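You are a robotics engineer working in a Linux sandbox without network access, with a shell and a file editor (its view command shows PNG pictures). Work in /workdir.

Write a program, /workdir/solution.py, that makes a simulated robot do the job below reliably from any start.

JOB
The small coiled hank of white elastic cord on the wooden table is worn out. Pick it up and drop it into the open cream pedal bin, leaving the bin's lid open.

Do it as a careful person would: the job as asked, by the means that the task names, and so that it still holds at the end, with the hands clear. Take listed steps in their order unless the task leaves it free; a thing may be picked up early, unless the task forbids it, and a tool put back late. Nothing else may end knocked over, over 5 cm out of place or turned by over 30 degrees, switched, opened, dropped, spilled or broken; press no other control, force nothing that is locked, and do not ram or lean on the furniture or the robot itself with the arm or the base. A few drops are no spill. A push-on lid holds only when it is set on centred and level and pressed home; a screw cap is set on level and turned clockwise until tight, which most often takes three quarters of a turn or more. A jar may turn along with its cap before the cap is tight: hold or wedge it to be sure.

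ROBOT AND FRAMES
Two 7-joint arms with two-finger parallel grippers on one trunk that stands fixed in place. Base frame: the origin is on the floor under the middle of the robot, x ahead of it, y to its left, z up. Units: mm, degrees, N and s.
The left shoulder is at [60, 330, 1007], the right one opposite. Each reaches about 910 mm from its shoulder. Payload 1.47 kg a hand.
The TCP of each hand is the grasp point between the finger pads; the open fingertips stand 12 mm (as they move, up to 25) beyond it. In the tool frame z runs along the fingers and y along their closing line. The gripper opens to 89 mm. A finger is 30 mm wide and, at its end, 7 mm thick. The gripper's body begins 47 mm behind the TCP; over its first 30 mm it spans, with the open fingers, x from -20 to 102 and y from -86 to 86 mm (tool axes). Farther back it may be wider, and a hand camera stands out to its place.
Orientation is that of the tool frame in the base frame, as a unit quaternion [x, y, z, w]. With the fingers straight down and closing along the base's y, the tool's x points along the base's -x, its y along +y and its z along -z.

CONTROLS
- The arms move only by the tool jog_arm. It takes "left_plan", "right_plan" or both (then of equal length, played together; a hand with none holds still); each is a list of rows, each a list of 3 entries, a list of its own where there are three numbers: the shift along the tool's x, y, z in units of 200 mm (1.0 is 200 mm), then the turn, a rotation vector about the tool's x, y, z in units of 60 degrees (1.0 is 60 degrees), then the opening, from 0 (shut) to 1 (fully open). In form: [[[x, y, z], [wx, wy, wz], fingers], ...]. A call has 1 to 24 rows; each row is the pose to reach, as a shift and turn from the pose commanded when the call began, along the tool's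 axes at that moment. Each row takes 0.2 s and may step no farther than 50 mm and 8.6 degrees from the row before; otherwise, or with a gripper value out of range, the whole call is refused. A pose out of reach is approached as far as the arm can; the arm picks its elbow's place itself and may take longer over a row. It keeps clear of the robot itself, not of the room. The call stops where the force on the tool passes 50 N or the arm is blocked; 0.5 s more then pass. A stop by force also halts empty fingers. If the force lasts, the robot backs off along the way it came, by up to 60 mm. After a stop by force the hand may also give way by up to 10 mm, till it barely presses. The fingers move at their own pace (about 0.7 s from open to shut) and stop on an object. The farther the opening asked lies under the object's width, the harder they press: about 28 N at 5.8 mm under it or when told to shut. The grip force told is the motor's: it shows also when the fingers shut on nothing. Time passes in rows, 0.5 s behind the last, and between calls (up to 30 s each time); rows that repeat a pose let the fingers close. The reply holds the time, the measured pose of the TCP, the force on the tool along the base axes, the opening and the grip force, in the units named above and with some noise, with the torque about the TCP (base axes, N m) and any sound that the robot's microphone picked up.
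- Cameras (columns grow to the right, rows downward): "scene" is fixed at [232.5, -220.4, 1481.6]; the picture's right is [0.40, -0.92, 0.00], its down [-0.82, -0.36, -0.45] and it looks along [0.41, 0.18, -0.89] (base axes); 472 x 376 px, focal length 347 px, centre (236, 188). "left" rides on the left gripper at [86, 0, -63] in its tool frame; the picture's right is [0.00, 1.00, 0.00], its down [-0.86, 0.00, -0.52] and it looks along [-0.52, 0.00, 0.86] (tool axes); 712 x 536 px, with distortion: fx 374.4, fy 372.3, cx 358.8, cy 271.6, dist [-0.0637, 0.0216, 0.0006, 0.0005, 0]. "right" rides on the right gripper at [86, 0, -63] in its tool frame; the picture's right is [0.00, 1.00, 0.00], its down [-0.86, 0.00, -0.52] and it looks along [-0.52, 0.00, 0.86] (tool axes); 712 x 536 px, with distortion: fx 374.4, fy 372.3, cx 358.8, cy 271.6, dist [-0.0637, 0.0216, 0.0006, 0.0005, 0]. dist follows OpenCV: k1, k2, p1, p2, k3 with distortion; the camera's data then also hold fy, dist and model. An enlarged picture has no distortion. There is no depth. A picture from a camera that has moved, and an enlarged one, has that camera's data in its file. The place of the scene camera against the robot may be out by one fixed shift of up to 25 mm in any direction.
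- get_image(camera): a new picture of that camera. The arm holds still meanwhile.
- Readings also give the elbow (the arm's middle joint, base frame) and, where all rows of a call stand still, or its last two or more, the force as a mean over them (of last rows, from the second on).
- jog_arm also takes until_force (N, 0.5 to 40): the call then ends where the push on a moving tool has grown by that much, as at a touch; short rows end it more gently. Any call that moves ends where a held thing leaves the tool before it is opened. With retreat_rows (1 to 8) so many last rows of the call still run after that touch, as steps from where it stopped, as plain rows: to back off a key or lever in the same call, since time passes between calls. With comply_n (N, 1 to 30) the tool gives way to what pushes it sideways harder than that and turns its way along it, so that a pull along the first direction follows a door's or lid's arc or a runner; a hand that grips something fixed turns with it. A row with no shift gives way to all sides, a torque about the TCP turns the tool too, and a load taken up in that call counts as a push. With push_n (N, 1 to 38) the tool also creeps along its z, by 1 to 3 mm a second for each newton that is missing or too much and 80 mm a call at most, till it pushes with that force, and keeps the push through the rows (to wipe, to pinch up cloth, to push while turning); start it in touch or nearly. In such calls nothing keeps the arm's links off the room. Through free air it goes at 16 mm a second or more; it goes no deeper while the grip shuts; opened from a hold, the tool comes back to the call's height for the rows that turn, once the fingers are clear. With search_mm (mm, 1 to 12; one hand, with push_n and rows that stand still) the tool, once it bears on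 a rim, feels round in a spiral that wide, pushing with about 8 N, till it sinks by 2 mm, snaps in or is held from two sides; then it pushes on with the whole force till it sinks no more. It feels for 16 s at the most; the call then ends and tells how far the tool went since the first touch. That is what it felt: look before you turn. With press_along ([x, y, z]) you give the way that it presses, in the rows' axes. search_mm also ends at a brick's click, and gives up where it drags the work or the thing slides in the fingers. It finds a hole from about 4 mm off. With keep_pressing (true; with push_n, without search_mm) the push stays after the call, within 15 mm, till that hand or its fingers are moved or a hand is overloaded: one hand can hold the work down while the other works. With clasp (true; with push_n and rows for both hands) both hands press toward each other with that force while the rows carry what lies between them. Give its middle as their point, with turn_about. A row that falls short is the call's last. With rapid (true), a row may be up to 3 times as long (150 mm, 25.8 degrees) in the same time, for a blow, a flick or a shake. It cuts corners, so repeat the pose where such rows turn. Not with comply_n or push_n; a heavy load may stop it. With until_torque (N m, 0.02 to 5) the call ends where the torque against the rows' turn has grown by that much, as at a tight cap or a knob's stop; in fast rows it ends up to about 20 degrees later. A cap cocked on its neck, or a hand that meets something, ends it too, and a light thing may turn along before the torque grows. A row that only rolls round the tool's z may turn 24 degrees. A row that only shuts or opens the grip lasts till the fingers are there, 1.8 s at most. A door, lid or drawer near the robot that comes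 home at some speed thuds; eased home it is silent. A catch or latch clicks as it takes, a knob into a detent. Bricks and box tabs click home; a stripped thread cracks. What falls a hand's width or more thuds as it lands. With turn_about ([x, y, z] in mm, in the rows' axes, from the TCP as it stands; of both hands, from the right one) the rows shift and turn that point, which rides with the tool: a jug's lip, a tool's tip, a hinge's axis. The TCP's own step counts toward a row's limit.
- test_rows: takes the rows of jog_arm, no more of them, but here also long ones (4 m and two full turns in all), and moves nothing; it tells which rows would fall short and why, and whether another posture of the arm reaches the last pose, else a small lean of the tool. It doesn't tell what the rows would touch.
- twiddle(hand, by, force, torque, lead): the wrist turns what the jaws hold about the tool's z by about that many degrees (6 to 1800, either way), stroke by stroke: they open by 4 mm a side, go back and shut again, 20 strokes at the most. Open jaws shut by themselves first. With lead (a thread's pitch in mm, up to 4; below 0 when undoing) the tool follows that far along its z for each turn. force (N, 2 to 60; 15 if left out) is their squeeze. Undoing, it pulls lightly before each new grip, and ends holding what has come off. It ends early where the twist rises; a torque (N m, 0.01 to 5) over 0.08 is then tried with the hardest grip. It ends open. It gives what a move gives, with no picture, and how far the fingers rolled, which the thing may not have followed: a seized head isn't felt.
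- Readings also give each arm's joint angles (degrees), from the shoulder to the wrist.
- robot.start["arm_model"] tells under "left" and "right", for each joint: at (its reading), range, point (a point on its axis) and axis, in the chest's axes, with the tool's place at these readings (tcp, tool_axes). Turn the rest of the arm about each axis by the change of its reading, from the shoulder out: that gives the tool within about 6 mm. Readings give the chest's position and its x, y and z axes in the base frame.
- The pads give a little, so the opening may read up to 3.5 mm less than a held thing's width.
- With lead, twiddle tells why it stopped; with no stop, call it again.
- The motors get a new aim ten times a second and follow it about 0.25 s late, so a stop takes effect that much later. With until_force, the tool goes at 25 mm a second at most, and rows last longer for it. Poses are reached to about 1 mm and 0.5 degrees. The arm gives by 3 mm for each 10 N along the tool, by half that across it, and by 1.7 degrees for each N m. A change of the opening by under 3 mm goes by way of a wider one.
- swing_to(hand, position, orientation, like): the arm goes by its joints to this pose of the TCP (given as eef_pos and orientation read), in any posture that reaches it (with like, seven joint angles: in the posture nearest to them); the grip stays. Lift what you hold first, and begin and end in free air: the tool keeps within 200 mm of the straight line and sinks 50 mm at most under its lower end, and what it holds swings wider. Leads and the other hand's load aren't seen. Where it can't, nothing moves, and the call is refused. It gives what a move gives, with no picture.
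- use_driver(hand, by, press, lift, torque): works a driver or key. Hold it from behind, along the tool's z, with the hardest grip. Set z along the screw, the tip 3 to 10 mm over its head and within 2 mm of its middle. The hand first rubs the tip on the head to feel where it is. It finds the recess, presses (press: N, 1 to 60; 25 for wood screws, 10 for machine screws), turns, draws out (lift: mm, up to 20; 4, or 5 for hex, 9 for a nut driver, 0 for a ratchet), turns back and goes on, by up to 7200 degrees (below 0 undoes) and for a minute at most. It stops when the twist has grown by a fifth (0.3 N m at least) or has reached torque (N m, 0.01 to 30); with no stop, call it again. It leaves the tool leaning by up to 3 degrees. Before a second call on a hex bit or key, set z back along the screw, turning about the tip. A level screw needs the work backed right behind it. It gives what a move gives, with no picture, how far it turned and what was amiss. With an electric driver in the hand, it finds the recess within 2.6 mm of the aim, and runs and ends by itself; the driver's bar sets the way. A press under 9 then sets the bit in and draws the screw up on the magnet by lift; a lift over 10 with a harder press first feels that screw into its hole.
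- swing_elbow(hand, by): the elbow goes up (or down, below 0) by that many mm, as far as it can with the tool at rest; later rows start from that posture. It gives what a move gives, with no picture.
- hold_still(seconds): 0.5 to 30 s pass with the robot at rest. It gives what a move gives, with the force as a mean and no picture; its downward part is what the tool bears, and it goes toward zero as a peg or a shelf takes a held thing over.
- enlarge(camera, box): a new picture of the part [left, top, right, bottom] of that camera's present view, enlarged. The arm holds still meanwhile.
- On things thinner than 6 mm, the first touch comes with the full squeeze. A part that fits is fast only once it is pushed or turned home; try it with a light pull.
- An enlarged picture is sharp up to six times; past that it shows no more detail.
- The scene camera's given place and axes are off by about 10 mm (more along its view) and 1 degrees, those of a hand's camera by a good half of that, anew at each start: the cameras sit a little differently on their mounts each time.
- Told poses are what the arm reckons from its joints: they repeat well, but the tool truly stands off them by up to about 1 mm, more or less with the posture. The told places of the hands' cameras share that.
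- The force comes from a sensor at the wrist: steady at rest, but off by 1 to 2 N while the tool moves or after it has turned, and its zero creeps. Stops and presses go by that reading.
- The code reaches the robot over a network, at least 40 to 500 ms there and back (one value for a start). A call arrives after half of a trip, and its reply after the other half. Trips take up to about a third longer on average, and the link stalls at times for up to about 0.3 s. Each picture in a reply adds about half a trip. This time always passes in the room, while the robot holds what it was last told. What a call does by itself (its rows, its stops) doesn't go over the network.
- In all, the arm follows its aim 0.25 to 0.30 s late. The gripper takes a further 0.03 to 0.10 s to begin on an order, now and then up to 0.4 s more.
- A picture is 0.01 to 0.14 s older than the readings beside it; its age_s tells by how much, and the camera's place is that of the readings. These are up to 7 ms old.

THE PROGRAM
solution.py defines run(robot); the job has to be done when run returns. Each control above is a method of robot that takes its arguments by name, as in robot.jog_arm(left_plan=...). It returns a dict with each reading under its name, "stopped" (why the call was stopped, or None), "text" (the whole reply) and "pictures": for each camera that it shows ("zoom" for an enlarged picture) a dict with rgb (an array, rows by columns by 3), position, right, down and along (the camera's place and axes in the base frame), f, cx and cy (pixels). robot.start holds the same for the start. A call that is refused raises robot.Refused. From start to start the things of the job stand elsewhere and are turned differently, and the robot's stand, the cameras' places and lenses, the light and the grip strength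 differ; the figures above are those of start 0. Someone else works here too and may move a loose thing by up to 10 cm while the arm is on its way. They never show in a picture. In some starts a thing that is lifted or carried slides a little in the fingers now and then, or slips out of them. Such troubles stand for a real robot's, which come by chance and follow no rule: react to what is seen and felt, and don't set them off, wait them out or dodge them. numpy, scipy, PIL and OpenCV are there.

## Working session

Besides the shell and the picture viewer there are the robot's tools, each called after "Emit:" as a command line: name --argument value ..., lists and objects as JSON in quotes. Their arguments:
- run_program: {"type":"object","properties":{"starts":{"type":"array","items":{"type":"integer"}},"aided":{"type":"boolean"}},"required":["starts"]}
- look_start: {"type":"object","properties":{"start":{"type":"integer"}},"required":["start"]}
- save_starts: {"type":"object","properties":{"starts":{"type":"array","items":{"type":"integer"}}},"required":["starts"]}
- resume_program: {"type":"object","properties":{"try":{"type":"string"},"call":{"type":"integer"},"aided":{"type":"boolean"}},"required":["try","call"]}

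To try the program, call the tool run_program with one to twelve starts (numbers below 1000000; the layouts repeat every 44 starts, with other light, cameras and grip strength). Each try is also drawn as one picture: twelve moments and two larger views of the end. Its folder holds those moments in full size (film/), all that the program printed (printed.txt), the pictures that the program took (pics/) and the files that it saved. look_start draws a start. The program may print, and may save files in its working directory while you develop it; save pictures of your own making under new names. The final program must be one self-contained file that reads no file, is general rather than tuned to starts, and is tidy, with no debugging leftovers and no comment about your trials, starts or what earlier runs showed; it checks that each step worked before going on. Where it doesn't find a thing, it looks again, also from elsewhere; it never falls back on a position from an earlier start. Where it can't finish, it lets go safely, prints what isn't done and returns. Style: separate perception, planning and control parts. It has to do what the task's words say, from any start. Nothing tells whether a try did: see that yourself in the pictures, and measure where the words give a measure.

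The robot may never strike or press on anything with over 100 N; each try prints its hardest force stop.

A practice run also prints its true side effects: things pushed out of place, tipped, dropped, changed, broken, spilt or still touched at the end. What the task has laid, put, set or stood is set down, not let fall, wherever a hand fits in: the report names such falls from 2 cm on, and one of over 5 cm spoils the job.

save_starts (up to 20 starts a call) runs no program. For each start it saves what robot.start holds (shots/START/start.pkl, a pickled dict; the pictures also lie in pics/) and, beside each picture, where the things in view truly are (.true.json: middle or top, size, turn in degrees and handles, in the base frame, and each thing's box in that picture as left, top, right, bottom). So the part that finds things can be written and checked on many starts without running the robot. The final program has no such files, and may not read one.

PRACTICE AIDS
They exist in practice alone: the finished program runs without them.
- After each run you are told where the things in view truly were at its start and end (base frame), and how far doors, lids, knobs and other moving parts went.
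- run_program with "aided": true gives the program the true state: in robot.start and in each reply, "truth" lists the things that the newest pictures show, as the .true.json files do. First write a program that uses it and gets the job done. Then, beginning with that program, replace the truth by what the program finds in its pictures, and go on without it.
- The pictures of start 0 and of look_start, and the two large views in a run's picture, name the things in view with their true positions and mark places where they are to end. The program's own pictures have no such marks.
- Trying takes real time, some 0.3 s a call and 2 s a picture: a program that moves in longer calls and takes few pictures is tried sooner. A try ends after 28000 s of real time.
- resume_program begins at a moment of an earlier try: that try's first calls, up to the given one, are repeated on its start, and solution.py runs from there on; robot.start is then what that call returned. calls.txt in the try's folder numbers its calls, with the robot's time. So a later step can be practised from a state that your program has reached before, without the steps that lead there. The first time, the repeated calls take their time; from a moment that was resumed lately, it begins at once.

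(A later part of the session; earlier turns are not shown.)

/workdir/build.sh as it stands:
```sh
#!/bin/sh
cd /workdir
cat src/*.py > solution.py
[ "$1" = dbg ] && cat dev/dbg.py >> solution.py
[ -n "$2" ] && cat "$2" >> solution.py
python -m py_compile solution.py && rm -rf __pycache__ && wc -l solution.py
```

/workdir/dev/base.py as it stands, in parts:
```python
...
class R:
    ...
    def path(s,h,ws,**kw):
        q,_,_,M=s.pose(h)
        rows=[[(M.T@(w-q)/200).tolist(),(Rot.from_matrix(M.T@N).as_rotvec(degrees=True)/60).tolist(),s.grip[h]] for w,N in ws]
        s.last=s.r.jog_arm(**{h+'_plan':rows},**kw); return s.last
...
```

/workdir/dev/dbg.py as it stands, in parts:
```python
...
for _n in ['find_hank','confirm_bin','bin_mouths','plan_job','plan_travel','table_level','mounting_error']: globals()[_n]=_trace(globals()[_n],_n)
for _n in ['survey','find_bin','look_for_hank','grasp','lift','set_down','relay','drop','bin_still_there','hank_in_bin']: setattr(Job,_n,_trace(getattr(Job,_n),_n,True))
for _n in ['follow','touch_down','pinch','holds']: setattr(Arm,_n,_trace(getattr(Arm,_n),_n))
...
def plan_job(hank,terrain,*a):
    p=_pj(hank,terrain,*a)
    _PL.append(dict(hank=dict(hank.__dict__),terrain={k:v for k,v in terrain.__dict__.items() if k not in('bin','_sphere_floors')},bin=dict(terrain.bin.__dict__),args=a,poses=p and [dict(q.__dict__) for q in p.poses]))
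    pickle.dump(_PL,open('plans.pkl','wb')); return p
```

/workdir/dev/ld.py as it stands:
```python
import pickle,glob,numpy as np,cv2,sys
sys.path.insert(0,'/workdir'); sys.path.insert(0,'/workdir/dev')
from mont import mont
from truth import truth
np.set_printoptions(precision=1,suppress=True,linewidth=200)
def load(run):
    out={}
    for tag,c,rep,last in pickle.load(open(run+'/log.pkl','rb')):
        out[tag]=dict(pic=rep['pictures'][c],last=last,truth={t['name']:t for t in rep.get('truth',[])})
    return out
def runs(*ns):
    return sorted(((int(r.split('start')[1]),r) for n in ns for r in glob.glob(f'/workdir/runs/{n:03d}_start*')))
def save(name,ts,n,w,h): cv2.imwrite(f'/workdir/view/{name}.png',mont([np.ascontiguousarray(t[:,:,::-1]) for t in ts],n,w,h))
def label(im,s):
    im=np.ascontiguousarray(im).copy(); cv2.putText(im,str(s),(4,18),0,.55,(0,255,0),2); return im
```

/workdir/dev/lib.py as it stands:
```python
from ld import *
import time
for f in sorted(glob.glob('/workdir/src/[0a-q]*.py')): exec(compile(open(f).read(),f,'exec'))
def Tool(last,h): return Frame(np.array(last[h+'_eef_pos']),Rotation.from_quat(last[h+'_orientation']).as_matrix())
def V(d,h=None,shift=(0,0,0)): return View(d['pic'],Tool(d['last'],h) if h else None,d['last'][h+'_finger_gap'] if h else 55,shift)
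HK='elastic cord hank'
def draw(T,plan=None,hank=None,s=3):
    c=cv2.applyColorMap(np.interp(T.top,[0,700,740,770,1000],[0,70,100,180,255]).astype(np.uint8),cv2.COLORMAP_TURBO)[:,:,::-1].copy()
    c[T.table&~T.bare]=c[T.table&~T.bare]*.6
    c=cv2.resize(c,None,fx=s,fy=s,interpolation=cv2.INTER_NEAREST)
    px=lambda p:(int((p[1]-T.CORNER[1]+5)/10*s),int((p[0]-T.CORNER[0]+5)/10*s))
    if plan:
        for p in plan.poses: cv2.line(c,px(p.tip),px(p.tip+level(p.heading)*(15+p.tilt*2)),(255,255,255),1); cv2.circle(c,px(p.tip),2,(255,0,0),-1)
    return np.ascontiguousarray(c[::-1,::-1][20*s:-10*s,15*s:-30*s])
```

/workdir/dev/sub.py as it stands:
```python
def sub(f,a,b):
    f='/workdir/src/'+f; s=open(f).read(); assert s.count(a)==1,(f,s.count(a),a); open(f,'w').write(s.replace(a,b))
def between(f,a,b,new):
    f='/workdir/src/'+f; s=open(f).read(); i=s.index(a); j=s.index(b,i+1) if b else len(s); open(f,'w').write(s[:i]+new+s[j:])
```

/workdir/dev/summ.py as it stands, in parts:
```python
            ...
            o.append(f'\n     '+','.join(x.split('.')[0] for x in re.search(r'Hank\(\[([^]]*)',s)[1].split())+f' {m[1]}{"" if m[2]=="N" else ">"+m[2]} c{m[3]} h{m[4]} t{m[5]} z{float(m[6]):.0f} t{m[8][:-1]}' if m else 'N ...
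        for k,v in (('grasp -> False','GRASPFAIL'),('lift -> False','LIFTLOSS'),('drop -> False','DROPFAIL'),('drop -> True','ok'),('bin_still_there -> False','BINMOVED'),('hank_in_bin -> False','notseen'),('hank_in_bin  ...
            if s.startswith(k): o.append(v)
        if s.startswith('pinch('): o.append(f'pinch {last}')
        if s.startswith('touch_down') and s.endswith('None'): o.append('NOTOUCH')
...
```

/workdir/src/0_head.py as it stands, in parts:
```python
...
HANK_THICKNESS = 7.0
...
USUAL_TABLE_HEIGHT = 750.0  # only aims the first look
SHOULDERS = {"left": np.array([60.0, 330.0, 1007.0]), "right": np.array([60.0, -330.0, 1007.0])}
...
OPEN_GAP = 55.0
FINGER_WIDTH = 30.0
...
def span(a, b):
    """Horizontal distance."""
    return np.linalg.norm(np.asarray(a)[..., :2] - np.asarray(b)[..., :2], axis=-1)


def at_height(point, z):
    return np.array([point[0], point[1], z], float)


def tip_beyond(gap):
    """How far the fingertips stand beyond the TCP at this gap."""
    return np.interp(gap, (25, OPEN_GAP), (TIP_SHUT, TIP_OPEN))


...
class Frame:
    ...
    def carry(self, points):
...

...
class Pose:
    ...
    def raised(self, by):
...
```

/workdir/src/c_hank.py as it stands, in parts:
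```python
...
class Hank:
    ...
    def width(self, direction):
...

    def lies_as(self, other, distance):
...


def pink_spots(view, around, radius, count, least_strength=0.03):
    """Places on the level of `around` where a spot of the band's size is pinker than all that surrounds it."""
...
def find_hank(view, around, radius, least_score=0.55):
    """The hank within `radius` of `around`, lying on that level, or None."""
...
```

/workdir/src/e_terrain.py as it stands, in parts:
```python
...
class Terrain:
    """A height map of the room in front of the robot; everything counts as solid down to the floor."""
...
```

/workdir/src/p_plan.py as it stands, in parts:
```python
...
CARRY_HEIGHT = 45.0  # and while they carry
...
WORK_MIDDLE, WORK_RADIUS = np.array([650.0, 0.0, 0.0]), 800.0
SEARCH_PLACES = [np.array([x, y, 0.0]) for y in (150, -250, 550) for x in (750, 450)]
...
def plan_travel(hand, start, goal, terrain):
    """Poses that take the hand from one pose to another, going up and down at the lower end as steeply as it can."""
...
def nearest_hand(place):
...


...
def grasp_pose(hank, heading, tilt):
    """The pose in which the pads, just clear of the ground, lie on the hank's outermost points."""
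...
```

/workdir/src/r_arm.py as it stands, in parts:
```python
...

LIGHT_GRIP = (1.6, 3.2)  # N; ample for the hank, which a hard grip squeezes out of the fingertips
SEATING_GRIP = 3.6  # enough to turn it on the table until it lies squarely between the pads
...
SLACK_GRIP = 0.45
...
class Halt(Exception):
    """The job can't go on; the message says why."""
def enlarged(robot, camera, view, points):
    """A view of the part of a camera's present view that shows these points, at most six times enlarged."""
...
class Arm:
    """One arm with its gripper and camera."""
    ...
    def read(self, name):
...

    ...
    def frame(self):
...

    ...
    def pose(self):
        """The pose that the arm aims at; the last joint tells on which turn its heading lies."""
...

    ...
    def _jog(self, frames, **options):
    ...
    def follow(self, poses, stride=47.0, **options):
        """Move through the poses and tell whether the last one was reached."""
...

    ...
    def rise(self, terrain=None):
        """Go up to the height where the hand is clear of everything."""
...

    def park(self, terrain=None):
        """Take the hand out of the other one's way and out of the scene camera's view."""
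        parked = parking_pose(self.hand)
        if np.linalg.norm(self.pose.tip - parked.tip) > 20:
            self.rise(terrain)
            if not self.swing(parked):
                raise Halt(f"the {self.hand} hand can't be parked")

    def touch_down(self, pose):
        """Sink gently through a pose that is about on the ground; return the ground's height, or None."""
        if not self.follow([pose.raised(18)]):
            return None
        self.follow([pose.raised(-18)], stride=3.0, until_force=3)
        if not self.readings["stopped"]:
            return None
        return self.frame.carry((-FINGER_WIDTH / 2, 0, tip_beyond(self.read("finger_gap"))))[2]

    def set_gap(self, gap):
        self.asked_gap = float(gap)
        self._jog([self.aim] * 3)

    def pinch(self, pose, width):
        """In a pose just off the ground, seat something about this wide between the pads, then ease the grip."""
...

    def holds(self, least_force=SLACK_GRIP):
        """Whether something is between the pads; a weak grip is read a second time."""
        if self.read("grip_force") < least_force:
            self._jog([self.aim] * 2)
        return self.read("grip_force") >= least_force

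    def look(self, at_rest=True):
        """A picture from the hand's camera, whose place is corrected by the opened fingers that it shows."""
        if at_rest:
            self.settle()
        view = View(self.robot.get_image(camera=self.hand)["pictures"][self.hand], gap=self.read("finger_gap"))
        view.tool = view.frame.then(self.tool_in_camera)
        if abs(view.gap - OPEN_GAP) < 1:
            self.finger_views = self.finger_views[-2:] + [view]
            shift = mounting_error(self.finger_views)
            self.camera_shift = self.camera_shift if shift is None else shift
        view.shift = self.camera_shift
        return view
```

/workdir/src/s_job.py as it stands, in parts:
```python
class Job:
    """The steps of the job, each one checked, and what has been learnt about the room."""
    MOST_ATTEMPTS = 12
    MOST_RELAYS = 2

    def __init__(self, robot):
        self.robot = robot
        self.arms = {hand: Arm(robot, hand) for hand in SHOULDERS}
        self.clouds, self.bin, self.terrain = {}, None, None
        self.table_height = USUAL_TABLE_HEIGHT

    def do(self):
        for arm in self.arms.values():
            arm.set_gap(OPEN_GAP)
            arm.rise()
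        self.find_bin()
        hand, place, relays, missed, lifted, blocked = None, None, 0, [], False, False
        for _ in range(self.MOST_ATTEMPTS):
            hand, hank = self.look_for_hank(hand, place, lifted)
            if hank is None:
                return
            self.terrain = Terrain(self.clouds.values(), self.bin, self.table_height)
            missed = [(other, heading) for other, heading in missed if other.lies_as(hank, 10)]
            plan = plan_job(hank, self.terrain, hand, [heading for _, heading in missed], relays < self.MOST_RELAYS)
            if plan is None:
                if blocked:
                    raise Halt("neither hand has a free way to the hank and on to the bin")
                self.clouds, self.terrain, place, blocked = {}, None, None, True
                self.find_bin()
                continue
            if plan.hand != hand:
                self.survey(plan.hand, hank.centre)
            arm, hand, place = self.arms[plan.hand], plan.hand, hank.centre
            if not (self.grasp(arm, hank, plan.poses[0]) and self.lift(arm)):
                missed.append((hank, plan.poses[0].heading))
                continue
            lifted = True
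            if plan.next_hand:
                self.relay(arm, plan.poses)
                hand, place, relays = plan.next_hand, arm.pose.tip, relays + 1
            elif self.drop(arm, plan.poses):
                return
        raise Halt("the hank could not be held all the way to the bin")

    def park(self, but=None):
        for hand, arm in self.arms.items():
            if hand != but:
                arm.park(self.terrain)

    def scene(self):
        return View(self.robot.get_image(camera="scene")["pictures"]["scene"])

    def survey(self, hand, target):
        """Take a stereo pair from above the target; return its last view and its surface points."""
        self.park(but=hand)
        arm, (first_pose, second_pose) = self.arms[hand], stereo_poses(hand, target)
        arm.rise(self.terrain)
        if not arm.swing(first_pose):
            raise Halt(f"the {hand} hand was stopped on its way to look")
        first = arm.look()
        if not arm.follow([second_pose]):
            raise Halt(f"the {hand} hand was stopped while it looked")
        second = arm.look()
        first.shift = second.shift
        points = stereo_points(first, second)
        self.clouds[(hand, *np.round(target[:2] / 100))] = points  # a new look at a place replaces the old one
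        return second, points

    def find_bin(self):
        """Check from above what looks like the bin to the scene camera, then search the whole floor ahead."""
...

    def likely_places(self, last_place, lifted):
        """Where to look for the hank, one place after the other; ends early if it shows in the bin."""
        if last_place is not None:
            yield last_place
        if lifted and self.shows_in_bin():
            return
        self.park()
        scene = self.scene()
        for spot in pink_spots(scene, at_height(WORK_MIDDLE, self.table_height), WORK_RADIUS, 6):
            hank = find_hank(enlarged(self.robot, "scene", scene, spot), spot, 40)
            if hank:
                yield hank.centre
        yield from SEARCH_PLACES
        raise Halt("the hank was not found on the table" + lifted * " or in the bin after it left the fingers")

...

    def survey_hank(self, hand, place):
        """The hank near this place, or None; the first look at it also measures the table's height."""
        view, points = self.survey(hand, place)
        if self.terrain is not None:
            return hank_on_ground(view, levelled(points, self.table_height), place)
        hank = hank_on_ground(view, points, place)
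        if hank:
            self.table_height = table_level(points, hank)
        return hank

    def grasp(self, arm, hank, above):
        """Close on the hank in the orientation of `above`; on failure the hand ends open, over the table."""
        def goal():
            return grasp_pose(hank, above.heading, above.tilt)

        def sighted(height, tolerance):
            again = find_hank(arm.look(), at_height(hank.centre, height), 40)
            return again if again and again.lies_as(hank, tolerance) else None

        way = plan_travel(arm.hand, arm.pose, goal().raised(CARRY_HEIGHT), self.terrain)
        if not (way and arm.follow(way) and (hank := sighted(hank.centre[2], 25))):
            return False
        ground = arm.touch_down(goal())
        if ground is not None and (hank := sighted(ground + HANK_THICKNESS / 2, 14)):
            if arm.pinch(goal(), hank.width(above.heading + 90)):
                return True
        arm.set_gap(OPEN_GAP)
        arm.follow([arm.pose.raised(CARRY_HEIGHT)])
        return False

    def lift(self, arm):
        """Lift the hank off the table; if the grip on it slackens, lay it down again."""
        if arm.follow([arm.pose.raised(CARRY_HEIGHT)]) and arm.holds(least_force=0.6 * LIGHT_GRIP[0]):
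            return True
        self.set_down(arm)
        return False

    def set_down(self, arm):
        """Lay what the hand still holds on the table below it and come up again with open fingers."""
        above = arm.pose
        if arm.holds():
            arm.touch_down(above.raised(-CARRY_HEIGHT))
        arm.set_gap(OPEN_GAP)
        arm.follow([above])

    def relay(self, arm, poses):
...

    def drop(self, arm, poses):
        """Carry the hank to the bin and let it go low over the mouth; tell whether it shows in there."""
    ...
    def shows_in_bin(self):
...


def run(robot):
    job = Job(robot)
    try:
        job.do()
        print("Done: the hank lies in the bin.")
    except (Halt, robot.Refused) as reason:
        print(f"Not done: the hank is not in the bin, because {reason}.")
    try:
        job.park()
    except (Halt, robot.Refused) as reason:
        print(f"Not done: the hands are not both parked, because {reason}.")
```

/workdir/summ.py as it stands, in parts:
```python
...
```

Emit:
run_program --starts '[21,15,3]'

```text
start 21: the program ran to its end; ended at 1326 s after 683 calls; force stops 0; side effects: none; picture: runs/039_start21/film.png
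truly, at the start (base frame, mm): elastic cord hank middle [737.0, 348.0, 753.0], turned -48.0 degrees; pedal bin middle [433.0, -171.0, 172.0], turned -109.0 degrees
truly, at the end (base frame, mm): elastic cord hank middle [701.0, 131.0, 753.0], turned 178.0 degrees; pedal bin middle [433.0, -171.0, 172.0], turned -109.0 degrees; cotton square middle [925.0, 84.0, 763.0], its own corners [[821.0, 185.0, 764.0], [819.0, -8.0, 763.0], [1017.0, -11.0, 763.0], [1018.0, 182.0, 763.0]], 100% lying open; stiff felt square middle [965.0, 275.0, 751.0], turned -96.0 degrees; wool pressing mat middle [930.0, 88.0, 756.0], turned -90.0 degrees; die press lever middle [1006.0, 380.0, 881.0], turned to -0.0 degrees (shut 0.0, open 36.0); stiff felt square middle [1033.0, 275.0, 751.0], turned -87.0 degrees; tailor's chalk middle [861.0, 582.0, 753.0], turned -70.0 degrees
truly, parts that move: die press lever turns from 0 (shut) to 36 (open) degrees: -0 at the start, -0 to -0 on the way, -0 at the end

start 15: the program ran to its end; ended at 1229 s after 658 calls; force stops 0; side effects: none; picture: runs/039_start15/film.png
truly, at the start (base frame, mm): elastic cord hank middle [452.0, 266.0, 753.0], turned 1.0 degrees; pedal bin middle [531.0, -401.0, 172.0], turned 128.0 degrees; cotton square middle [675.0, 34.0, 763.0], its own corners [[571.0, 136.0, 764.0], [569.0, -58.0, 763.0], [767.0, -61.0, 763.0], [768.0, 133.0, 763.0]], 100% lying open; wool pressing mat middle [680.0, 38.0, 756.0], turned -90.0 degrees; stiff felt square middle [715.0, 225.0, 751.0], turned -96.0 degrees; die press lever middle [756.0, 330.0, 881.0], turned to -0.0 degrees (shut 0.0, open 36.0); stiff felt square middle [783.0, 225.0, 751.0], turned -87.0 degrees
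truly, at the end (base frame, mm): elastic cord hank middle [531.0, 303.0, 753.0], turned 39.0 degrees; pedal bin middle [531.0, -401.0, 172.0], turned 128.0 degrees; stiff felt square middle [715.0, 225.0, 751.0], turned -96.0 degrees; wool pressing mat middle [680.0, 38.0, 756.0], turned -90.0 degrees; cotton square middle [675.0, 34.0, 763.0], its own corners [[571.0, 136.0, 764.0], [569.0, -58.0, 763.0], [767.0, -61.0, 763.0], [768.0, 133.0, 763.0]], 100% lying open
truly, parts that move: die press lever turns from 0 (shut) to 36 (open) degrees: -0 at the start, -0 to -0 on the way, -0 at the end

start 3: the program ran to its end; ended at 181 s after 128 calls; force stops 0; side effects: none; picture: runs/039_start3/film.png
truly, at the start (base frame, mm): elastic cord hank middle [464.0, 632.0, 753.0], turned -26.0 degrees; pedal bin middle [581.0, -58.0, 172.0], turned 77.0 degrees; die press lever middle [584.0, 768.0, 881.0], turned to -0.0 degrees (shut 0.0, open 36.0)
truly, at the end (base frame, mm): elastic cord hank middle [485.0, 724.0, 753.0], turned -39.0 degrees; pedal bin middle [581.0, -58.0, 172.0], turned 77.0 degrees; die press lever middle [584.0, 768.0, 881.0], turned to -0.0 degrees (shut 0.0, open 36.0); stiff felt square middle [629.0, 665.0, 751.0], turned -51.0 degrees; tailor's chalk middle [338.0, 808.0, 753.0], turned -25.0 degrees; stiff felt square middle [677.0, 713.0, 751.0], turned -42.0 degrees; stiff felt square middle [725.0, 761.0, 751.0], turned -33.0 degrees
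truly, parts that move: die press lever turns from 0 (shut) to 36 (open) degrees: -0 at the start, -0 to -0 on the way, -0 at the end
```

```bash
cd /workdir && for f in runs/039_*/res.txt; do echo $f; tr '\n' '|' < $f; echo; done
```

```text
runs/039_start15/res.txt
home [540.  360.  747.4] 148.66068747318505|L 24.7/1.0 LOST 12 24.7/0.8|H 25.2/2.5 OK 52 25.2/3.0|L 24.5/1.7 OK 52 24.5/1.9|H 23.5/3.1 LIFTLOSS|L 24.5/1.9 LIFTLOSS|H 24.5/2.4 LOST 15 24.5/2.0|   moved 22|L 25.2/0.9 OK 57 25.2/1.0|H 23.5/3.1 OK 50 23.5/2.5|L 23.3/0.9 LIFTLOSS|H 23.5/2.4 LOST 14 23.3/2.5|L 25.2/1.0 OK 54 25.2/0.9|H 24.7/2.9 LIFTLOSS|L 25.2/1.5 OK 51 25.2/0.7|H 24.5/2.6 LIFTLOSS|L 25.7/1.0 OK 52 25.7/0.7|H 25.2/3.0 LOST 5 25.2/2.6|
runs/039_start21/res.txt
home [670.  230.  748.8] 102.95630140987001|L None/None PICKFAIL|   moved 61|H 25.1/3.1 OK 52 25.1/3.5|L 24.7/1.7 OK 52 24.7/2.4|H 25.1/2.9 LIFTLOSS|L 25.1/1.0 OK 55 25.1/0.7|H 25.5/2.6 OK 52 25.5/3.6|L 25.5/1.9 OK 50 25.5/2.2|H 25.1/3.1 LOST 15 25.1/2.7|   moved 94|L 25.1/0.9 OK 56 25.1/0.7|H 25.1/2.8 OK 49 25.1/2.5|L 25.1/1.8 OK 50 25.1/1.8|H 25.1/2.4 LOST 6 25.1/2.2|L 24.7/1.3 LOST 15 24.7/0.6|   moved 25|H 25.1/2.7 OK 53 25.1/2.6|L 25.1/1.3 OK 53 25.1/1.6|H 25.1/3.4 LOST 7 25.1/2.5|
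runs/039_start3/res.txt
home [390.  500.  746.1] 136.01470508735443|L None/None PICKFAIL|   moved 94|H None/None PICKFAIL|L None/None PICKFAIL|H None/None PICKFAIL|L None/None PICKFAIL|H None/None PICKFAIL|L None/None PICKFAIL|H None/None PICKFAIL|L None/None PICKFAIL|H None/None PICKFAIL|L None/None PICKFAIL|H None/None PICKFAIL|L None/None PICKFAIL|H None/None PICKFAIL|L None/None PICKFAIL|H None/None PICKFAIL|
```

```bash
cd /workdir; grep -v "jog_arm\|hold_still\|mounting\|follow\|get_image\|swing" runs/039_start3/trace.txt | sed -n 18,44p | cut -c1-200; ls runs/039_start3/pics | head -30 | tr '\n' ' '
```

```text
look_for_hank -> [left, Hank([463.  632.2 751.2] yaw -24 side 1 sc 0.80)]
grasp(left, Hank([463.  632.2 751.2] yaw -24 side 1 sc 0.80), Pose([463.  632.2 792.7] 126 0)) ...
  plan_travel(left, Pose([ 393.9  400.  1075.6] 17 30), Pose([462.5 633.8 793.2] 126 0)) -> [18: ..Pose([462.5 633.8 793.2] 126 0)]
  find_hank([463.  632.2 751.2], 40) -> Hank([464.3 631.5 751.2] yaw -28 side 1 sc 0.84)
  touch_down(left, Pose([464.9 632.  748.2] 126 0)) -> 750.0
  find_hank([464.3 631.5 753.5], 40) -> None
grasp -> False
look_for_hank(left, [463.  632.2 751.2], False) ...
  survey(left, [463.  632.2 746.1]) ...
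    plan_travel(left, Pose([465.4 632.9 791.9] 126 0), Pose([ 425.3  603.  1075. ] 37 30)) -> [15: ..Pose([ 425.3  603.  1075. ] 37 30)]
  survey -> [, arr(237858, 3)]
  find_hank([463.  632.2 746.1], 400) -> Hank([483.6 725.7 746.1] yaw -38 side 1 sc 0.77)
  find_hank([483.6 725.7 751.5], 60) -> Hank([483.3 724.  751.5] yaw -38 side 1 sc 0.78)
look_for_hank -> [left, Hank([483.3 724.  751.5] yaw -38 side 1 sc 0.78)]
grasp(left, Hank([483.3 724.  751.5] yaw -38 side 1 sc 0.78), Pose([483.3 724.  793. ] -204 0)) ...
  plan_travel(left, Pose([ 441.1  578.6 1074.6] 37 30), Pose([482.7 724.2 793.5] -204 0)) -> None
grasp -> False
look_for_hank(left, [483.3 724.  751.5], False) ...
  survey(left, [483.3 724.  746.1]) ...
  survey -> [, arr(242688, 3)]
  find_hank([483.3 724.  746.1], 400) -> Hank([484.4 724.5 746.1] yaw -38 side 1 sc 0.78)
  find_hank([484.4 724.5 752.1], 60) -> Hank([484.1 724.1 752.1] yaw -38 side 1 sc 0.79)
look_for_hank -> [left, Hank([484.1 724.1 752.1] yaw -38 side 1 sc 0.79)]
grasp(left, Hank([484.1 724.1 752.1] yaw -38 side 1 sc 0.79), Pose([484.1 724.1 793.6] -204 0)) ...
  plan_travel(left, Pose([ 466.5  668.2 1075.1] 43 30), Pose([483.5 724.3 794.1] -204 0)) -> None
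grasp -> False
look_for_hank(left, [484.1 724.1 752.1], False) ...
000_left.json 000_left.png 000_right.json 000_right.png 000_scene.json 000_scene.png 009_scene.json 009_scene.png 012_right.json 012_right.png 016_right.json 016_right.png 019_scene.json 019_scene.png 020_zoom.json 020_zoom.png 023_left.json 023_left.png 027_left.json 027_left.png 031_left.json 031_left.png 034_left.json 034_left.png 038_left.json 038_left.png 043_left.json 043_left.png 050_left.json 050_left.png 
```

```bash
cd /workdir && cat > dev/t14.py <<'E'
from lib import *
# rebuild terrain from a run's log (all stereo pairs), for offline planning
def terrain_of(r,bin_,th,upto=10**9):
    L=[e for e in pickle.load(open(r+'/log.pkl','rb')) if e[1]=='get_image' and e[2]['camera']!='scene' and e[0]<upto]
    return L
import json
from PIL import Image
r='/workdir/runs/039_start3/pics/'
ims=[np.array(Image.open(r+n)) for n in ('050_left.png','019_scene.png')]
save('a',ims,2,712,536)
E
cd dev && python t14.py
```

```text
(no output)
```

View /workdir/view/a.png

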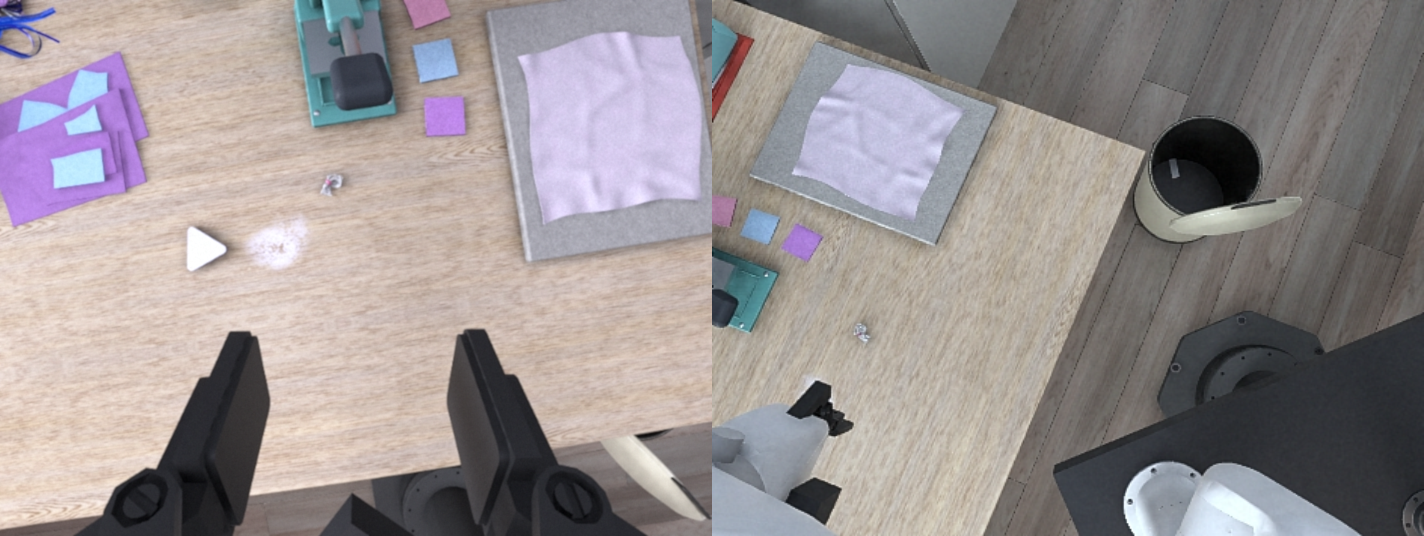

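```bash
cd /workdir && cat > /tmp/ed3.py <<'E'
import sys; sys.path.insert(0,'/workdir/dev')
from sub import *
sub('r_arm.py','LIGHT_GRIP = (1.6, 3.2)','LIGHT_GRIP = (0.95, 2.1)')
between('r_arm.py','    def holds(','    def look(','''    def holds(self):
        """Whether something is between the pads; a slack grip is read a second time."""
        if self.read("grip_force") < SLACK_GRIP:
            self._jog([self.aim] * 2)
        return self.read("grip_force") >= SLACK_GRIP

''')
between('s_job.py','class Job:','    def park(','''class Job:
    """The steps of the job, each one checked, and what has been learnt about the room."""
    MOST_ATTEMPTS = 14
    MOST_RELAYS = 3

    def __init__(self, robot):
        self.robot = robot
        self.arms = {hand: Arm(robot, hand) for hand in SHOULDERS}
        self.clouds, self.bin, self.terrain = {}, None, None
        self.table_height = USUAL_TABLE_HEIGHT
        self.hand, self.place = None, None  # the hand whose turn it is, and where the hank is expected
        self.relays, self.misses = 0, []

    def do(self):
        for arm in self.arms.values():
            arm.set_gap(OPEN_GAP)
            arm.rise()
        self.find_bin()
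        for _ in range(self.MOST_ATTEMPTS):
            hank, plan = self.choose_plan()
            if hank is None or self.attempt(hank, plan):
                return
        raise Halt("it could not be held all the way there")

    def choose_plan(self):
        """The hank and a plan for it, after a fresh look at the whole room if need be; neither if it is in the bin."""
        for afresh in (False, True):
            if afresh:
                self.clouds, self.terrain = {}, None
                self.find_bin()
            hank = self.look_for_hank()
            if hank is None:
                return None, None
            self.terrain = Terrain(self.clouds.values(), self.bin, self.table_height)
            missed = [heading for lie, heading in self.misses if lie.lies_as(hank, 10)]
            plan = plan_job(hank, self.terrain, self.hand, missed, self.relays < self.MOST_RELAYS)
            if plan:
                return hank, plan
        raise Halt("neither hand has a free way to it and on to the bin")

    def attempt(self, hank, plan):
        """Carry out the plan as far as it works; tell whether the hank ended in the bin."""
        if plan.hand != self.hand:
            self.survey(plan.hand, hank.centre)
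        arm, self.hand = self.arms[plan.hand], plan.hand
        if not (self.grasp(arm, hank, plan.poses[0]) and self.lift(arm)):
            self.misses.append((hank, plan.poses[0].heading))
            return False
        if plan.next_hand is None:
            return self.drop(arm, plan.poses)
        self.relay(arm, plan.poses)
        self.hand, self.place, self.relays = plan.next_hand, arm.pose.tip, self.relays + 1
        return False

''')
between('s_job.py','    def likely_places(','    def survey_hank(','''    def likely_places(self):
        """Where to look for the hank and with which hand, in turn; ends early if it shows in the bin."""
        if self.place is not None:
            yield self.hand, self.place
            if self.shows_in_bin():
                return
        self.park()
        scene = self.scene()
        for spot in pink_spots(scene, at_height(WORK_MIDDLE, self.table_height), WORK_RADIUS, 6):
            hank = find_hank(enlarged(self.robot, "scene", scene, spot), spot, 40)
            if hank:
                yield nearest_hand(hank.centre), hank.centre
        for place in SEARCH_PLACES:
            yield nearest_hand(place), place
        raise Halt("it was not found on the table")

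    def look_for_hank(self):
        """The hank, with a hand standing above it, or None if it already lies in the bin."""
        for hand, place in self.likely_places():
            hank = self.survey_hank(hand, at_height(place, self.table_height))
            if hank and span(hank.centre, place) > 100:
                hank = self.survey_hank(hand, hank.centre)
            if hank:
                if self.terrain is None:
                    self.survey(hand, 0.6 * hank.centre + 0.2 * (SHOULDERS[hand] + self.bin.centre))
                self.hand, self.place = hand, hank.centre
                return hank
        return None

''')
between('s_job.py','        way = plan_travel(arm.hand, arm.pose, goal()','    def lift(','''        way = plan_travel(arm.hand, arm.pose, goal().raised(CARRY_HEIGHT), self.terrain)
        expected_ground = hank.ground
        if not (way and arm.follow(way) and (hank := sighted(hank.centre[2], 25))):
            return False
        ground = arm.touch_down(goal())
        if ground is not None and (hank := sighted(ground + HANK_THICKNESS / 2, 14)):
            self.table_height += ground - expected_ground
            if arm.pinch(goal(), hank.width(above.heading + 90)):
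                return True
        arm.set_gap(OPEN_GAP)
        arm.follow([arm.pose.raised(CARRY_HEIGHT)])
        return False

''')
sub('s_job.py','arm.holds(least_force=0.6 * LIGHT_GRIP[0])','arm.holds()')
sub('s_job.py','''        """Lift the hank off the table; if the grip on it slackens, lay it down again."""
''','''        """Lift the hank off the table; on failure the hand ends open."""
''')
sub('s_job.py','Not done: the hank is not in the bin, because','Not done: the hank is not in the bin, because')
sub('s_job.py','raise Halt(f"the {hand} hand was stopped on its way to look")','raise Halt(f"the {hand} hand was stopped on its way to look")')
E
python /tmp/ed3.py && sed -i "s/'survey','find_bin','look_for_hank'/'survey','find_bin','look_for_hank'/" dev/dbg.py && ./build.sh dbg && sed -n '/def lift/,/def relay/p' src/s_job.py
```

```text
1157 solution.py
    def lift(self, arm):
        """Lift the hank off the table; on failure the hand ends open."""
        if arm.follow([arm.pose.raised(CARRY_HEIGHT)]) and arm.holds():
            return True
        self.set_down(arm)
        return False

    def set_down(self, arm):
        """Lay what the hand still holds on the table below it and come up again with open fingers."""
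        above = arm.pose
        if arm.holds():
            arm.touch_down(above.raised(-CARRY_HEIGHT))
        arm.set_gap(OPEN_GAP)
        arm.follow([above])

    def relay(self, arm, poses):
```

```bash
cd /workdir && cat > /tmp/ed4.py <<'E'
import sys; sys.path.insert(0,'/workdir/dev')
from sub import *
between('r_arm.py','    def touch_down(','    def set_gap(','''    def touch_down(self):
        """Sink gently from about the carrying height; return the height of the ground that is felt, or None."""
        self.follow([self.pose.raised(-CARRY_HEIGHT - 24)], stride=3.0, until_force=3)
        if not self.readings["stopped"]:
            return None
        return self.frame.carry((-FINGER_WIDTH / 2, 0, tip_beyond(self.read("finger_gap"))))[2]

''')
between('s_job.py','    def grasp(','    def relay(','''    def pick_up(self, arm, hank, start):
        """Grasp the hank in the orientation of `start` and lift it; on failure the hand ends open, over the table."""
        def goal(height=0.0):
            return grasp_pose(hank, start.heading, start.tilt).raised(height)

        def sighted(height, tolerance):
            again = find_hank(arm.look(), at_height(hank.centre, height), 40)
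            return again if again and again.lies_as(hank, tolerance) else None

        way, expected_ground = plan_travel(arm.hand, arm.pose, goal(CARRY_HEIGHT), self.terrain), hank.ground
        if not (way and arm.follow(way) and (hank := sighted(hank.centre[2], 25))):
            return False
        above = goal(CARRY_HEIGHT)
        ground = arm.touch_down() if arm.follow([above]) else None
        if ground is not None and (hank := sighted(ground + HANK_THICKNESS / 2, 14)):
            above = goal(CARRY_HEIGHT)
            if arm.pinch(goal(), hank.width(start.heading + 90)):
                self.table_height += ground - expected_ground
                if arm.follow([above]) and arm.holds():
                    return True
        arm.set_gap(OPEN_GAP)
        arm.follow([above])
        return False

    def set_down(self, arm):
        """Lay what the hand still holds on the table below it and come up again with open fingers."""
        above = arm.pose
        if arm.holds():
            arm.touch_down()
        arm.set_gap(OPEN_GAP)
        arm.follow([above])

''')
sub('s_job.py','if not (self.grasp(arm, hank, plan.poses[0]) and self.lift(arm)):','if not self.pick_up(arm, hank, plan.poses[0]):')
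E
python /tmp/ed4.py && sed -i "s/'grasp','lift',/'pick_up',/" dev/dbg.py && python - <<'E'
s=open('/workdir/dev/summ.py').read()
s=s.replace("('grasp -> False','GRASPFAIL'),('lift -> False','LIFTLOSS')","('pick_up -> False','PICKFAIL')")
s=s.replace("o.append(f'pinch {last}')","o.append(f'pinch {last}'+'!'*s.endswith('False'))")
open('/workdir/dev/summ.py','w').write(s)
E
./build.sh dbg
```

```text
1150 solution.py
```

Emit:
run_program --starts '[44,45,46,47,48,49,51,52,53,54,55,56]'

```text
start 44: the program ran to its end; ended at 171 s after 107 calls; force stops 0; side effects: none; picture: runs/040_start44/film.png
truly, at the start (base frame, mm): elastic cord hank middle [692.0, 70.0, 753.0], turned -63.0 degrees; pedal bin middle [522.0, -218.0, 172.0], turned -109.0 degrees
truly, at the end (base frame, mm): elastic cord hank middle [521.0, -155.0, 26.0], turned 12.0 degrees; pedal bin middle [522.0, -218.0, 172.0], turned -109.0 degrees
truly, parts that move: pedal bin lid turns from 0 (shut) to 94 (open) degrees: 94 at the start, 94 to 94 on the way, 94 at the end; pedal turns from 0 (shut) to 6 (open) degrees: -0 at the start, -0 to -0 on the way, -0 at the end; left craft cupboard door turns from 0 (shut) to 108 (open) degrees: 0 at the start, 0 to 0 on the way, 0 at the end
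Done: the hank lies in the bin.

start 45: the program ran to its end; ended at 142 s after 90 calls; force stops 0; side effects: none; picture: runs/040_start45/film.png
truly, at the start (base frame, mm): elastic cord hank middle [675.0, 309.0, 753.0], turned -128.0 degrees; pedal bin middle [340.0, -431.0, 172.0], turned 28.0 degrees; cotton square middle [775.0, 34.0, 763.0], its own corners [[671.0, 135.0, 764.0], [669.0, -58.0, 763.0], [866.0, -61.0, 763.0], [868.0, 132.0, 763.0]], 100% lying open; wool pressing mat middle [780.0, 38.0, 756.0], turned -90.0 degrees
truly, at the end (base frame, mm): elastic cord hank middle [342.0, -385.0, 26.0], turned -55.0 degrees; pedal bin middle [340.0, -431.0, 172.0], turned 28.0 degrees
truly, parts that move: die press lever turns from 0 (shut) to 36 (open) degrees: -0 at the start, -0 to -0 on the way, -0 at the end; pedal bin lid turns from 0 (shut) to 94 (open) degrees: 94 at the start, 94 to 94 on the way, 94 at the end; pedal turns from 0 (shut) to 6 (open) degrees: -0 at the start, -0 to -0 on the way, -0 at the end
Done: the hank lies in the bin.

start 46: the program ran to its end; ended at 103 s after 55 calls; force stops 0; side effects: none; picture: runs/040_start46/film.png
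truly, at the start (base frame, mm): elastic cord hank middle [627.0, -39.0, 753.0], turned -151.0 degrees; pedal bin middle [407.0, -91.0, 172.0], turned 49.0 degrees; cotton square middle [855.0, -100.0, 763.0], its own corners [[853.0, 46.0, 764.0], [715.0, -90.0, 763.0], [852.0, -231.0, 763.0], [991.0, -96.0, 763.0]], 100% lying open; sponge middle [769.0, -515.0, 816.0]; wool pressing mat middle [861.0, -100.0, 756.0], turned -135.0 degrees
truly, at the end (base frame, mm): elastic cord hank middle [402.0, -68.0, 27.0], turned -142.0 degrees; pedal bin middle [407.0, -91.0, 172.0], turned 49.0 degrees
truly, parts that move: pedal bin lid turns from 0 (shut) to 94 (open) degrees: 94 at the start, 94 to 94 on the way, 94 at the end; pedal turns from 0 (shut) to 6 (open) degrees: -0 at the start, -0 to -0 on the way, -0 at the end
Done: the hank lies in the bin.

start 47: the program ran to its end; ended at 93 s after 60 calls; force stops 0; side effects: none; picture: runs/040_start47/film.png
truly, at the start (base frame, mm): elastic cord hank middle [464.0, 632.0, 753.0], turned -26.0 degrees; pedal bin middle [581.0, -59.0, 172.0], turned 77.0 degrees; tailor's chalk middle [338.0, 808.0, 753.0], turned -25.0 degrees; felt offcut middle [324.0, 980.0, 758.0], its own corners [[290.0, 992.0, 757.0], [332.0, 946.0, 757.0], [361.0, 972.0, 758.0], [316.0, 1012.0, 758.0]], 100% lying open; felt offcut middle [338.0, 984.0, 756.0], its own corners [[295.0, 989.0, 756.0], [349.0, 941.0, 755.0], [383.0, 977.0, 757.0], [323.0, 1020.0, 757.0]], 100% lying open; felt offcut middle [319.0, 995.0, 754.0], its own corners [[267.0, 992.0, 753.0], [336.0, 920.0, 753.0], [390.0, 970.0, 755.0], [289.0, 1070.0, 755.0]], 100% lying open; felt offcut middle [328.0, 1002.0,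 753.0], its own corners [[218.0, 1013.0, 751.0], [361.0, 907.0, 751.0], [432.0, 1001.0, 754.0], [284.0, 1094.0, 753.0]], 100% lying open; felt offcut middle [372.0, 1009.0, 756.0], its own corners [[351.0, 1016.0, 757.0], [380.0, 986.0, 756.0], [396.0, 1009.0, 756.0], [360.0, 1026.0, 756.0]], 100% lying open; die press lever middle [584.0, 768.0, 881.0], turned to -0.0 degrees (shut 0.0, open 36.0); felt offcut middle [355.0, 1035.0, 751.0], its own corners [[246.0, 1046.0, 751.0], [407.0, 938.0, 751.0], [469.0, 1029.0, 751.0], [298.0, 1134.0, 751.0]], 100% lying open; felt offcut middle [372.0, 1042.0, 753.0], its own corners [[304.0, 1068.0, 753.0], [402.0, 993.0, 753.0], [436.0, 1025.0, 753.0], [352.0, 1091.0, 753.0]], 100% lying open
truly, at the end (base frame, mm): elastic cord hank middle [475.0, 690.0, 753.0], turned -50.0 degrees; pedal bin middle [581.0, -59.0, 172.0], turned 77.0 degrees; die press lever middle [584.0, 768.0, 881.0], turned to -0.0 degrees (shut 0.0, open 36.0); tailor's chalk middle [338.0, 808.0, 753.0], turned -25.0 degrees
truly, parts that move: die press lever turns from 0 (shut) to 36 (open) degrees: -0 at the start, -0 to -0 on the way, -0 at the end
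Not done: the hank is not in the bin, because neither hand has a free way to it and on to the bin.

start 48: the program ran to its end; ended at 89 s after 57 calls; force stops 0; side effects: none; picture: runs/040_start48/film.png
truly, at the start (base frame, mm): elastic cord hank middle [760.0, 83.0, 753.0], turned -160.0 degrees; pedal bin middle [508.0, -185.0, 172.0], turned -131.0 degrees
truly, at the end (base frame, mm): elastic cord hank middle [505.0, -177.0, 27.0], turned 163.0 degrees; pedal bin middle [508.0, -185.0, 172.0], turned -131.0 degrees
truly, parts that move: pedal bin lid turns from 0 (shut) to 94 (open) degrees: 94 at the start, 94 to 94 on the way, 94 at the end; pedal turns from 0 (shut) to 6 (open) degrees: -0 at the start, -0 to -0 on the way, -0 at the end; left craft cupboard door turns from 0 (shut) to 108 (open) degrees: 0 at the start, 0 to 0 on the way, 0 at the end
Done: the hank lies in the bin.

start 49: the program ran to its end; ended at 210 s after 145 calls; force stops 0; side effects: none; picture: runs/040_start49/film.png
truly, at the start (base frame, mm): elastic cord hank middle [825.0, 250.0, 753.0], turned 1.0 degrees; pedal bin middle [373.0, -226.0, 172.0], turned -91.0 degrees
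truly, at the end (base frame, mm): pedal bin middle [373.0, -226.0, 172.0], turned -91.0 degrees
truly, parts that move: pedal bin lid turns from 0 (shut) to 94 (open) degrees: 94 at the start, 94 to 94 on the way, 94 at the end; left craft cupboard door turns from 0 (shut) to 108 (open) degrees: 0 at the start, 0 to 0 on the way, 0 at the end; pedal turns from 0 (shut) to 6 (open) degrees: -0 at the start, -0 to -0 on the way, -0 at the end
Not done: the hank is not in the bin, because it was not found on the table.

start 51: the program ran to its end; ended at 93 s after 59 calls; force stops 0; side effects: none; picture: runs/040_start51/film.png
truly, at the start (base frame, mm): elastic cord hank middle [790.0, 117.0, 753.0], turned 177.0 degrees; pedal bin middle [438.0, -137.0, 172.0], turned -73.0 degrees
truly, at the end (base frame, mm): elastic cord hank middle [390.0, -132.0, 26.0], turned 47.0 degrees; pedal bin middle [438.0, -137.0, 172.0], turned -73.0 degrees
truly, parts that move: pedal bin lid turns from 0 (shut) to 94 (open) degrees: 94 at the start, 94 to 94 on the way, 94 at the end; pedal turns from 0 (shut) to 6 (open) degrees: -0 at the start, -0 to -0 on the way, -0 at the end
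Done: the hank lies in the bin.

start 52: the program ran to its end; ended at 88 s after 58 calls; force stops 0; side effects: none; picture: runs/040_start52/film.png
truly, at the start (base frame, mm): elastic cord hank middle [735.0, 210.0, 753.0], turned -162.0 degrees; pedal bin middle [682.0, -163.0, 172.0], turned -65.0 degrees
truly, at the end (base frame, mm): elastic cord hank middle [695.0, -133.0, 26.0], turned -1.0 degrees; pedal bin middle [682.0, -163.0, 172.0], turned -65.0 degrees
truly, parts that move: pedal bin lid turns from 0 (shut) to 94 (open) degrees: 94 at the start, 94 to 94 on the way, 94 at the end; left craft cupboard door turns from 0 (shut) to 108 (open) degrees: 0 at the start, 0 to 0 on the way, 0 at the end
Done: the hank lies in the bin.

start 53: the program ran to its end; ended at 104 s after 55 calls; force stops 0; side effects: none; picture: runs/040_start53/film.png
truly, at the start (base frame, mm): elastic cord hank middle [748.0, 154.0, 753.0], turned 166.0 degrees; pedal bin middle [569.0, -218.0, 172.0], turned 22.0 degrees; sponge middle [875.0, -479.0, 816.0]
truly, at the end (base frame, mm): elastic cord hank middle [643.0, -222.0, 26.0], turned 55.0 degrees; pedal bin middle [569.0, -218.0, 172.0], turned 22.0 degrees
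truly, parts that move: pedal bin lid turns from 0 (shut) to 94 (open) degrees: 94 at the start, 94 to 94 on the way, 94 at the end; left craft cupboard door turns from 0 (shut) to 108 (open) degrees: 0 at the start, 0 to 0 on the way, 0 at the end
Done: the hank lies in the bin.

start 54: the program ran to its end; ended at 130 s after 80 calls; force stops 0; side effects: none; picture: runs/040_start54/film.png
truly, at the start (base frame, mm): elastic cord hank middle [745.0, 79.0, 753.0], turned 104.0 degrees; pedal bin middle [423.0, -79.0, 172.0], turned 70.0 degrees
truly, at the end (base frame, mm): elastic cord hank middle [411.0, -88.0, 27.0], turned 43.0 degrees; pedal bin middle [423.0, -79.0, 172.0], turned 70.0 degrees
truly, parts that move: pedal bin lid turns from 0 (shut) to 94 (open) degrees: 94 at the start, 94 to 94 on the way, 94 at the end; pedal turns from 0 (shut) to 6 (open) degrees: -0 at the start, -0 to -0 on the way, -0 at the end
Done: the hank lies in the bin.

start 55: the program ran to its end; ended at 110 s after 73 calls; force stops 0; side effects: none; picture: runs/040_start55/film.png
truly, at the start (base frame, mm): elastic cord hank middle [600.0, 325.0, 753.0], turned 13.0 degrees; pedal bin middle [514.0, -362.0, 172.0], turned 134.0 degrees
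truly, at the end (base frame, mm): elastic cord hank middle [498.0, -326.0, 27.0], turned -31.0 degrees; pedal bin middle [514.0, -362.0, 172.0], turned 134.0 degrees
truly, parts that move: pedal bin lid turns from 0 (shut) to 94 (open) degrees: 94 at the start, 94 to 94 on the way, 94 at the end
Done: the hank lies in the bin.

start 56: the program ran to its end; ended at 151 s after 95 calls; force stops 0; side effects: none; picture: runs/040_start56/film.png
truly, at the start (base frame, mm): elastic cord hank middle [821.0, 285.0, 753.0], turned -13.0 degrees; pedal bin middle [416.0, -187.0, 172.0], turned -79.0 degrees
truly, at the end (base frame, mm): elastic cord hank middle [358.0, -159.0, 26.0], turned 37.0 degrees; pedal bin middle [416.0, -187.0, 172.0], turned -79.0 degrees
truly, parts that move: pedal bin lid turns from 0 (shut) to 94 (open) degrees: 94 at the start, 94 to 94 on the way, 94 at the end; pedal turns from 0 (shut) to 6 (open) degrees: -0 at the start, -0 to -0 on the way, -0 at the end; left craft cupboard door turns from 0 (shut) to 108 (open) degrees: 0 at the start, 0 to 0 on the way, 0 at the end
Done: the hank lies in the bin.
```

```bash
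cd /workdir && python dev/summ.py 40
```

```text
040_start44 surveys 4 
     698,70,750 l c0.61 h-96 t5 z380 t25 pinch 23.9/1.9 PICKFAIL 
     697,67,755 l c0.74 h-108 t0 z380 t25 pinch 27.5/2.0 seen ok
040_start45 surveys 4 
     671,309,753 l>r c2.06 h24 t35 z795 t35 pinch 25.2/2.0 
     481,-29,751 r c0.11 h30 t0 z380 t0 pinch 26.3/1.7 seen ok
040_start46 surveys 3 
     625,-38,751 r c0.17 h6 t0 z380 t0 pinch 25.2/1.2 seen ok
040_start47 surveys 7 
     460,636,752 l c0.67 h126 t5 z463 t0 PICKFAIL NOPLAN NOPLAN
040_start48 surveys 3 
     759,86,745 l c0.20 h-12 t10 z380 t25 pinch 24.5/1.3 seen ok
040_start49 surveys 13 
     822,251,748 l c0.29 h-24 t15 z380 t10 PICKFAIL 
     835,305,749 l c0.44 h-24 t20 z380 t10 pinch 24.5/2.1 notseen notseen DROPFAIL notseen
040_start51 surveys 3 
     787,119,750 l c0.21 h-30 t15 z380 t0 pinch 24.8/1.6 seen ok
040_start52 surveys 3 
     730,211,749 l c1.08 h-12 t0 z503 t25 pinch 25.3/2.1 seen ok
040_start53 surveys 3 
     747,153,748 l c0.79 h-42 t0 z503 t25 pinch 25.2/2.0 seen ok
040_start54 surveys 5 
     744,80,756 r c1.24 h66 t25 z380 t0 PICKFAIL 
     738,0,757 r c0.33 h72 t15 z380 t0 pinch 24.5/1.0 seen ok
040_start55 surveys 4 
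     596,326,747 l c1.15 h-18 t0 z503 t40 PICKFAIL 
     591,255,748 l c1.14 h-18 t0 z503 t40 pinch 25.2/1.6 seen ok
040_start56 surveys 4 
     816,287,750 l c0.30 h-42 t15 z380 t5 LEFT@[821.5, 288.0, 781.8] pinch 19.7/0.1! PICKFAIL 
     824,282,752 l c0.49 h-54 t20 z380 t5 pinch 23.2/1.9 seen ok
```

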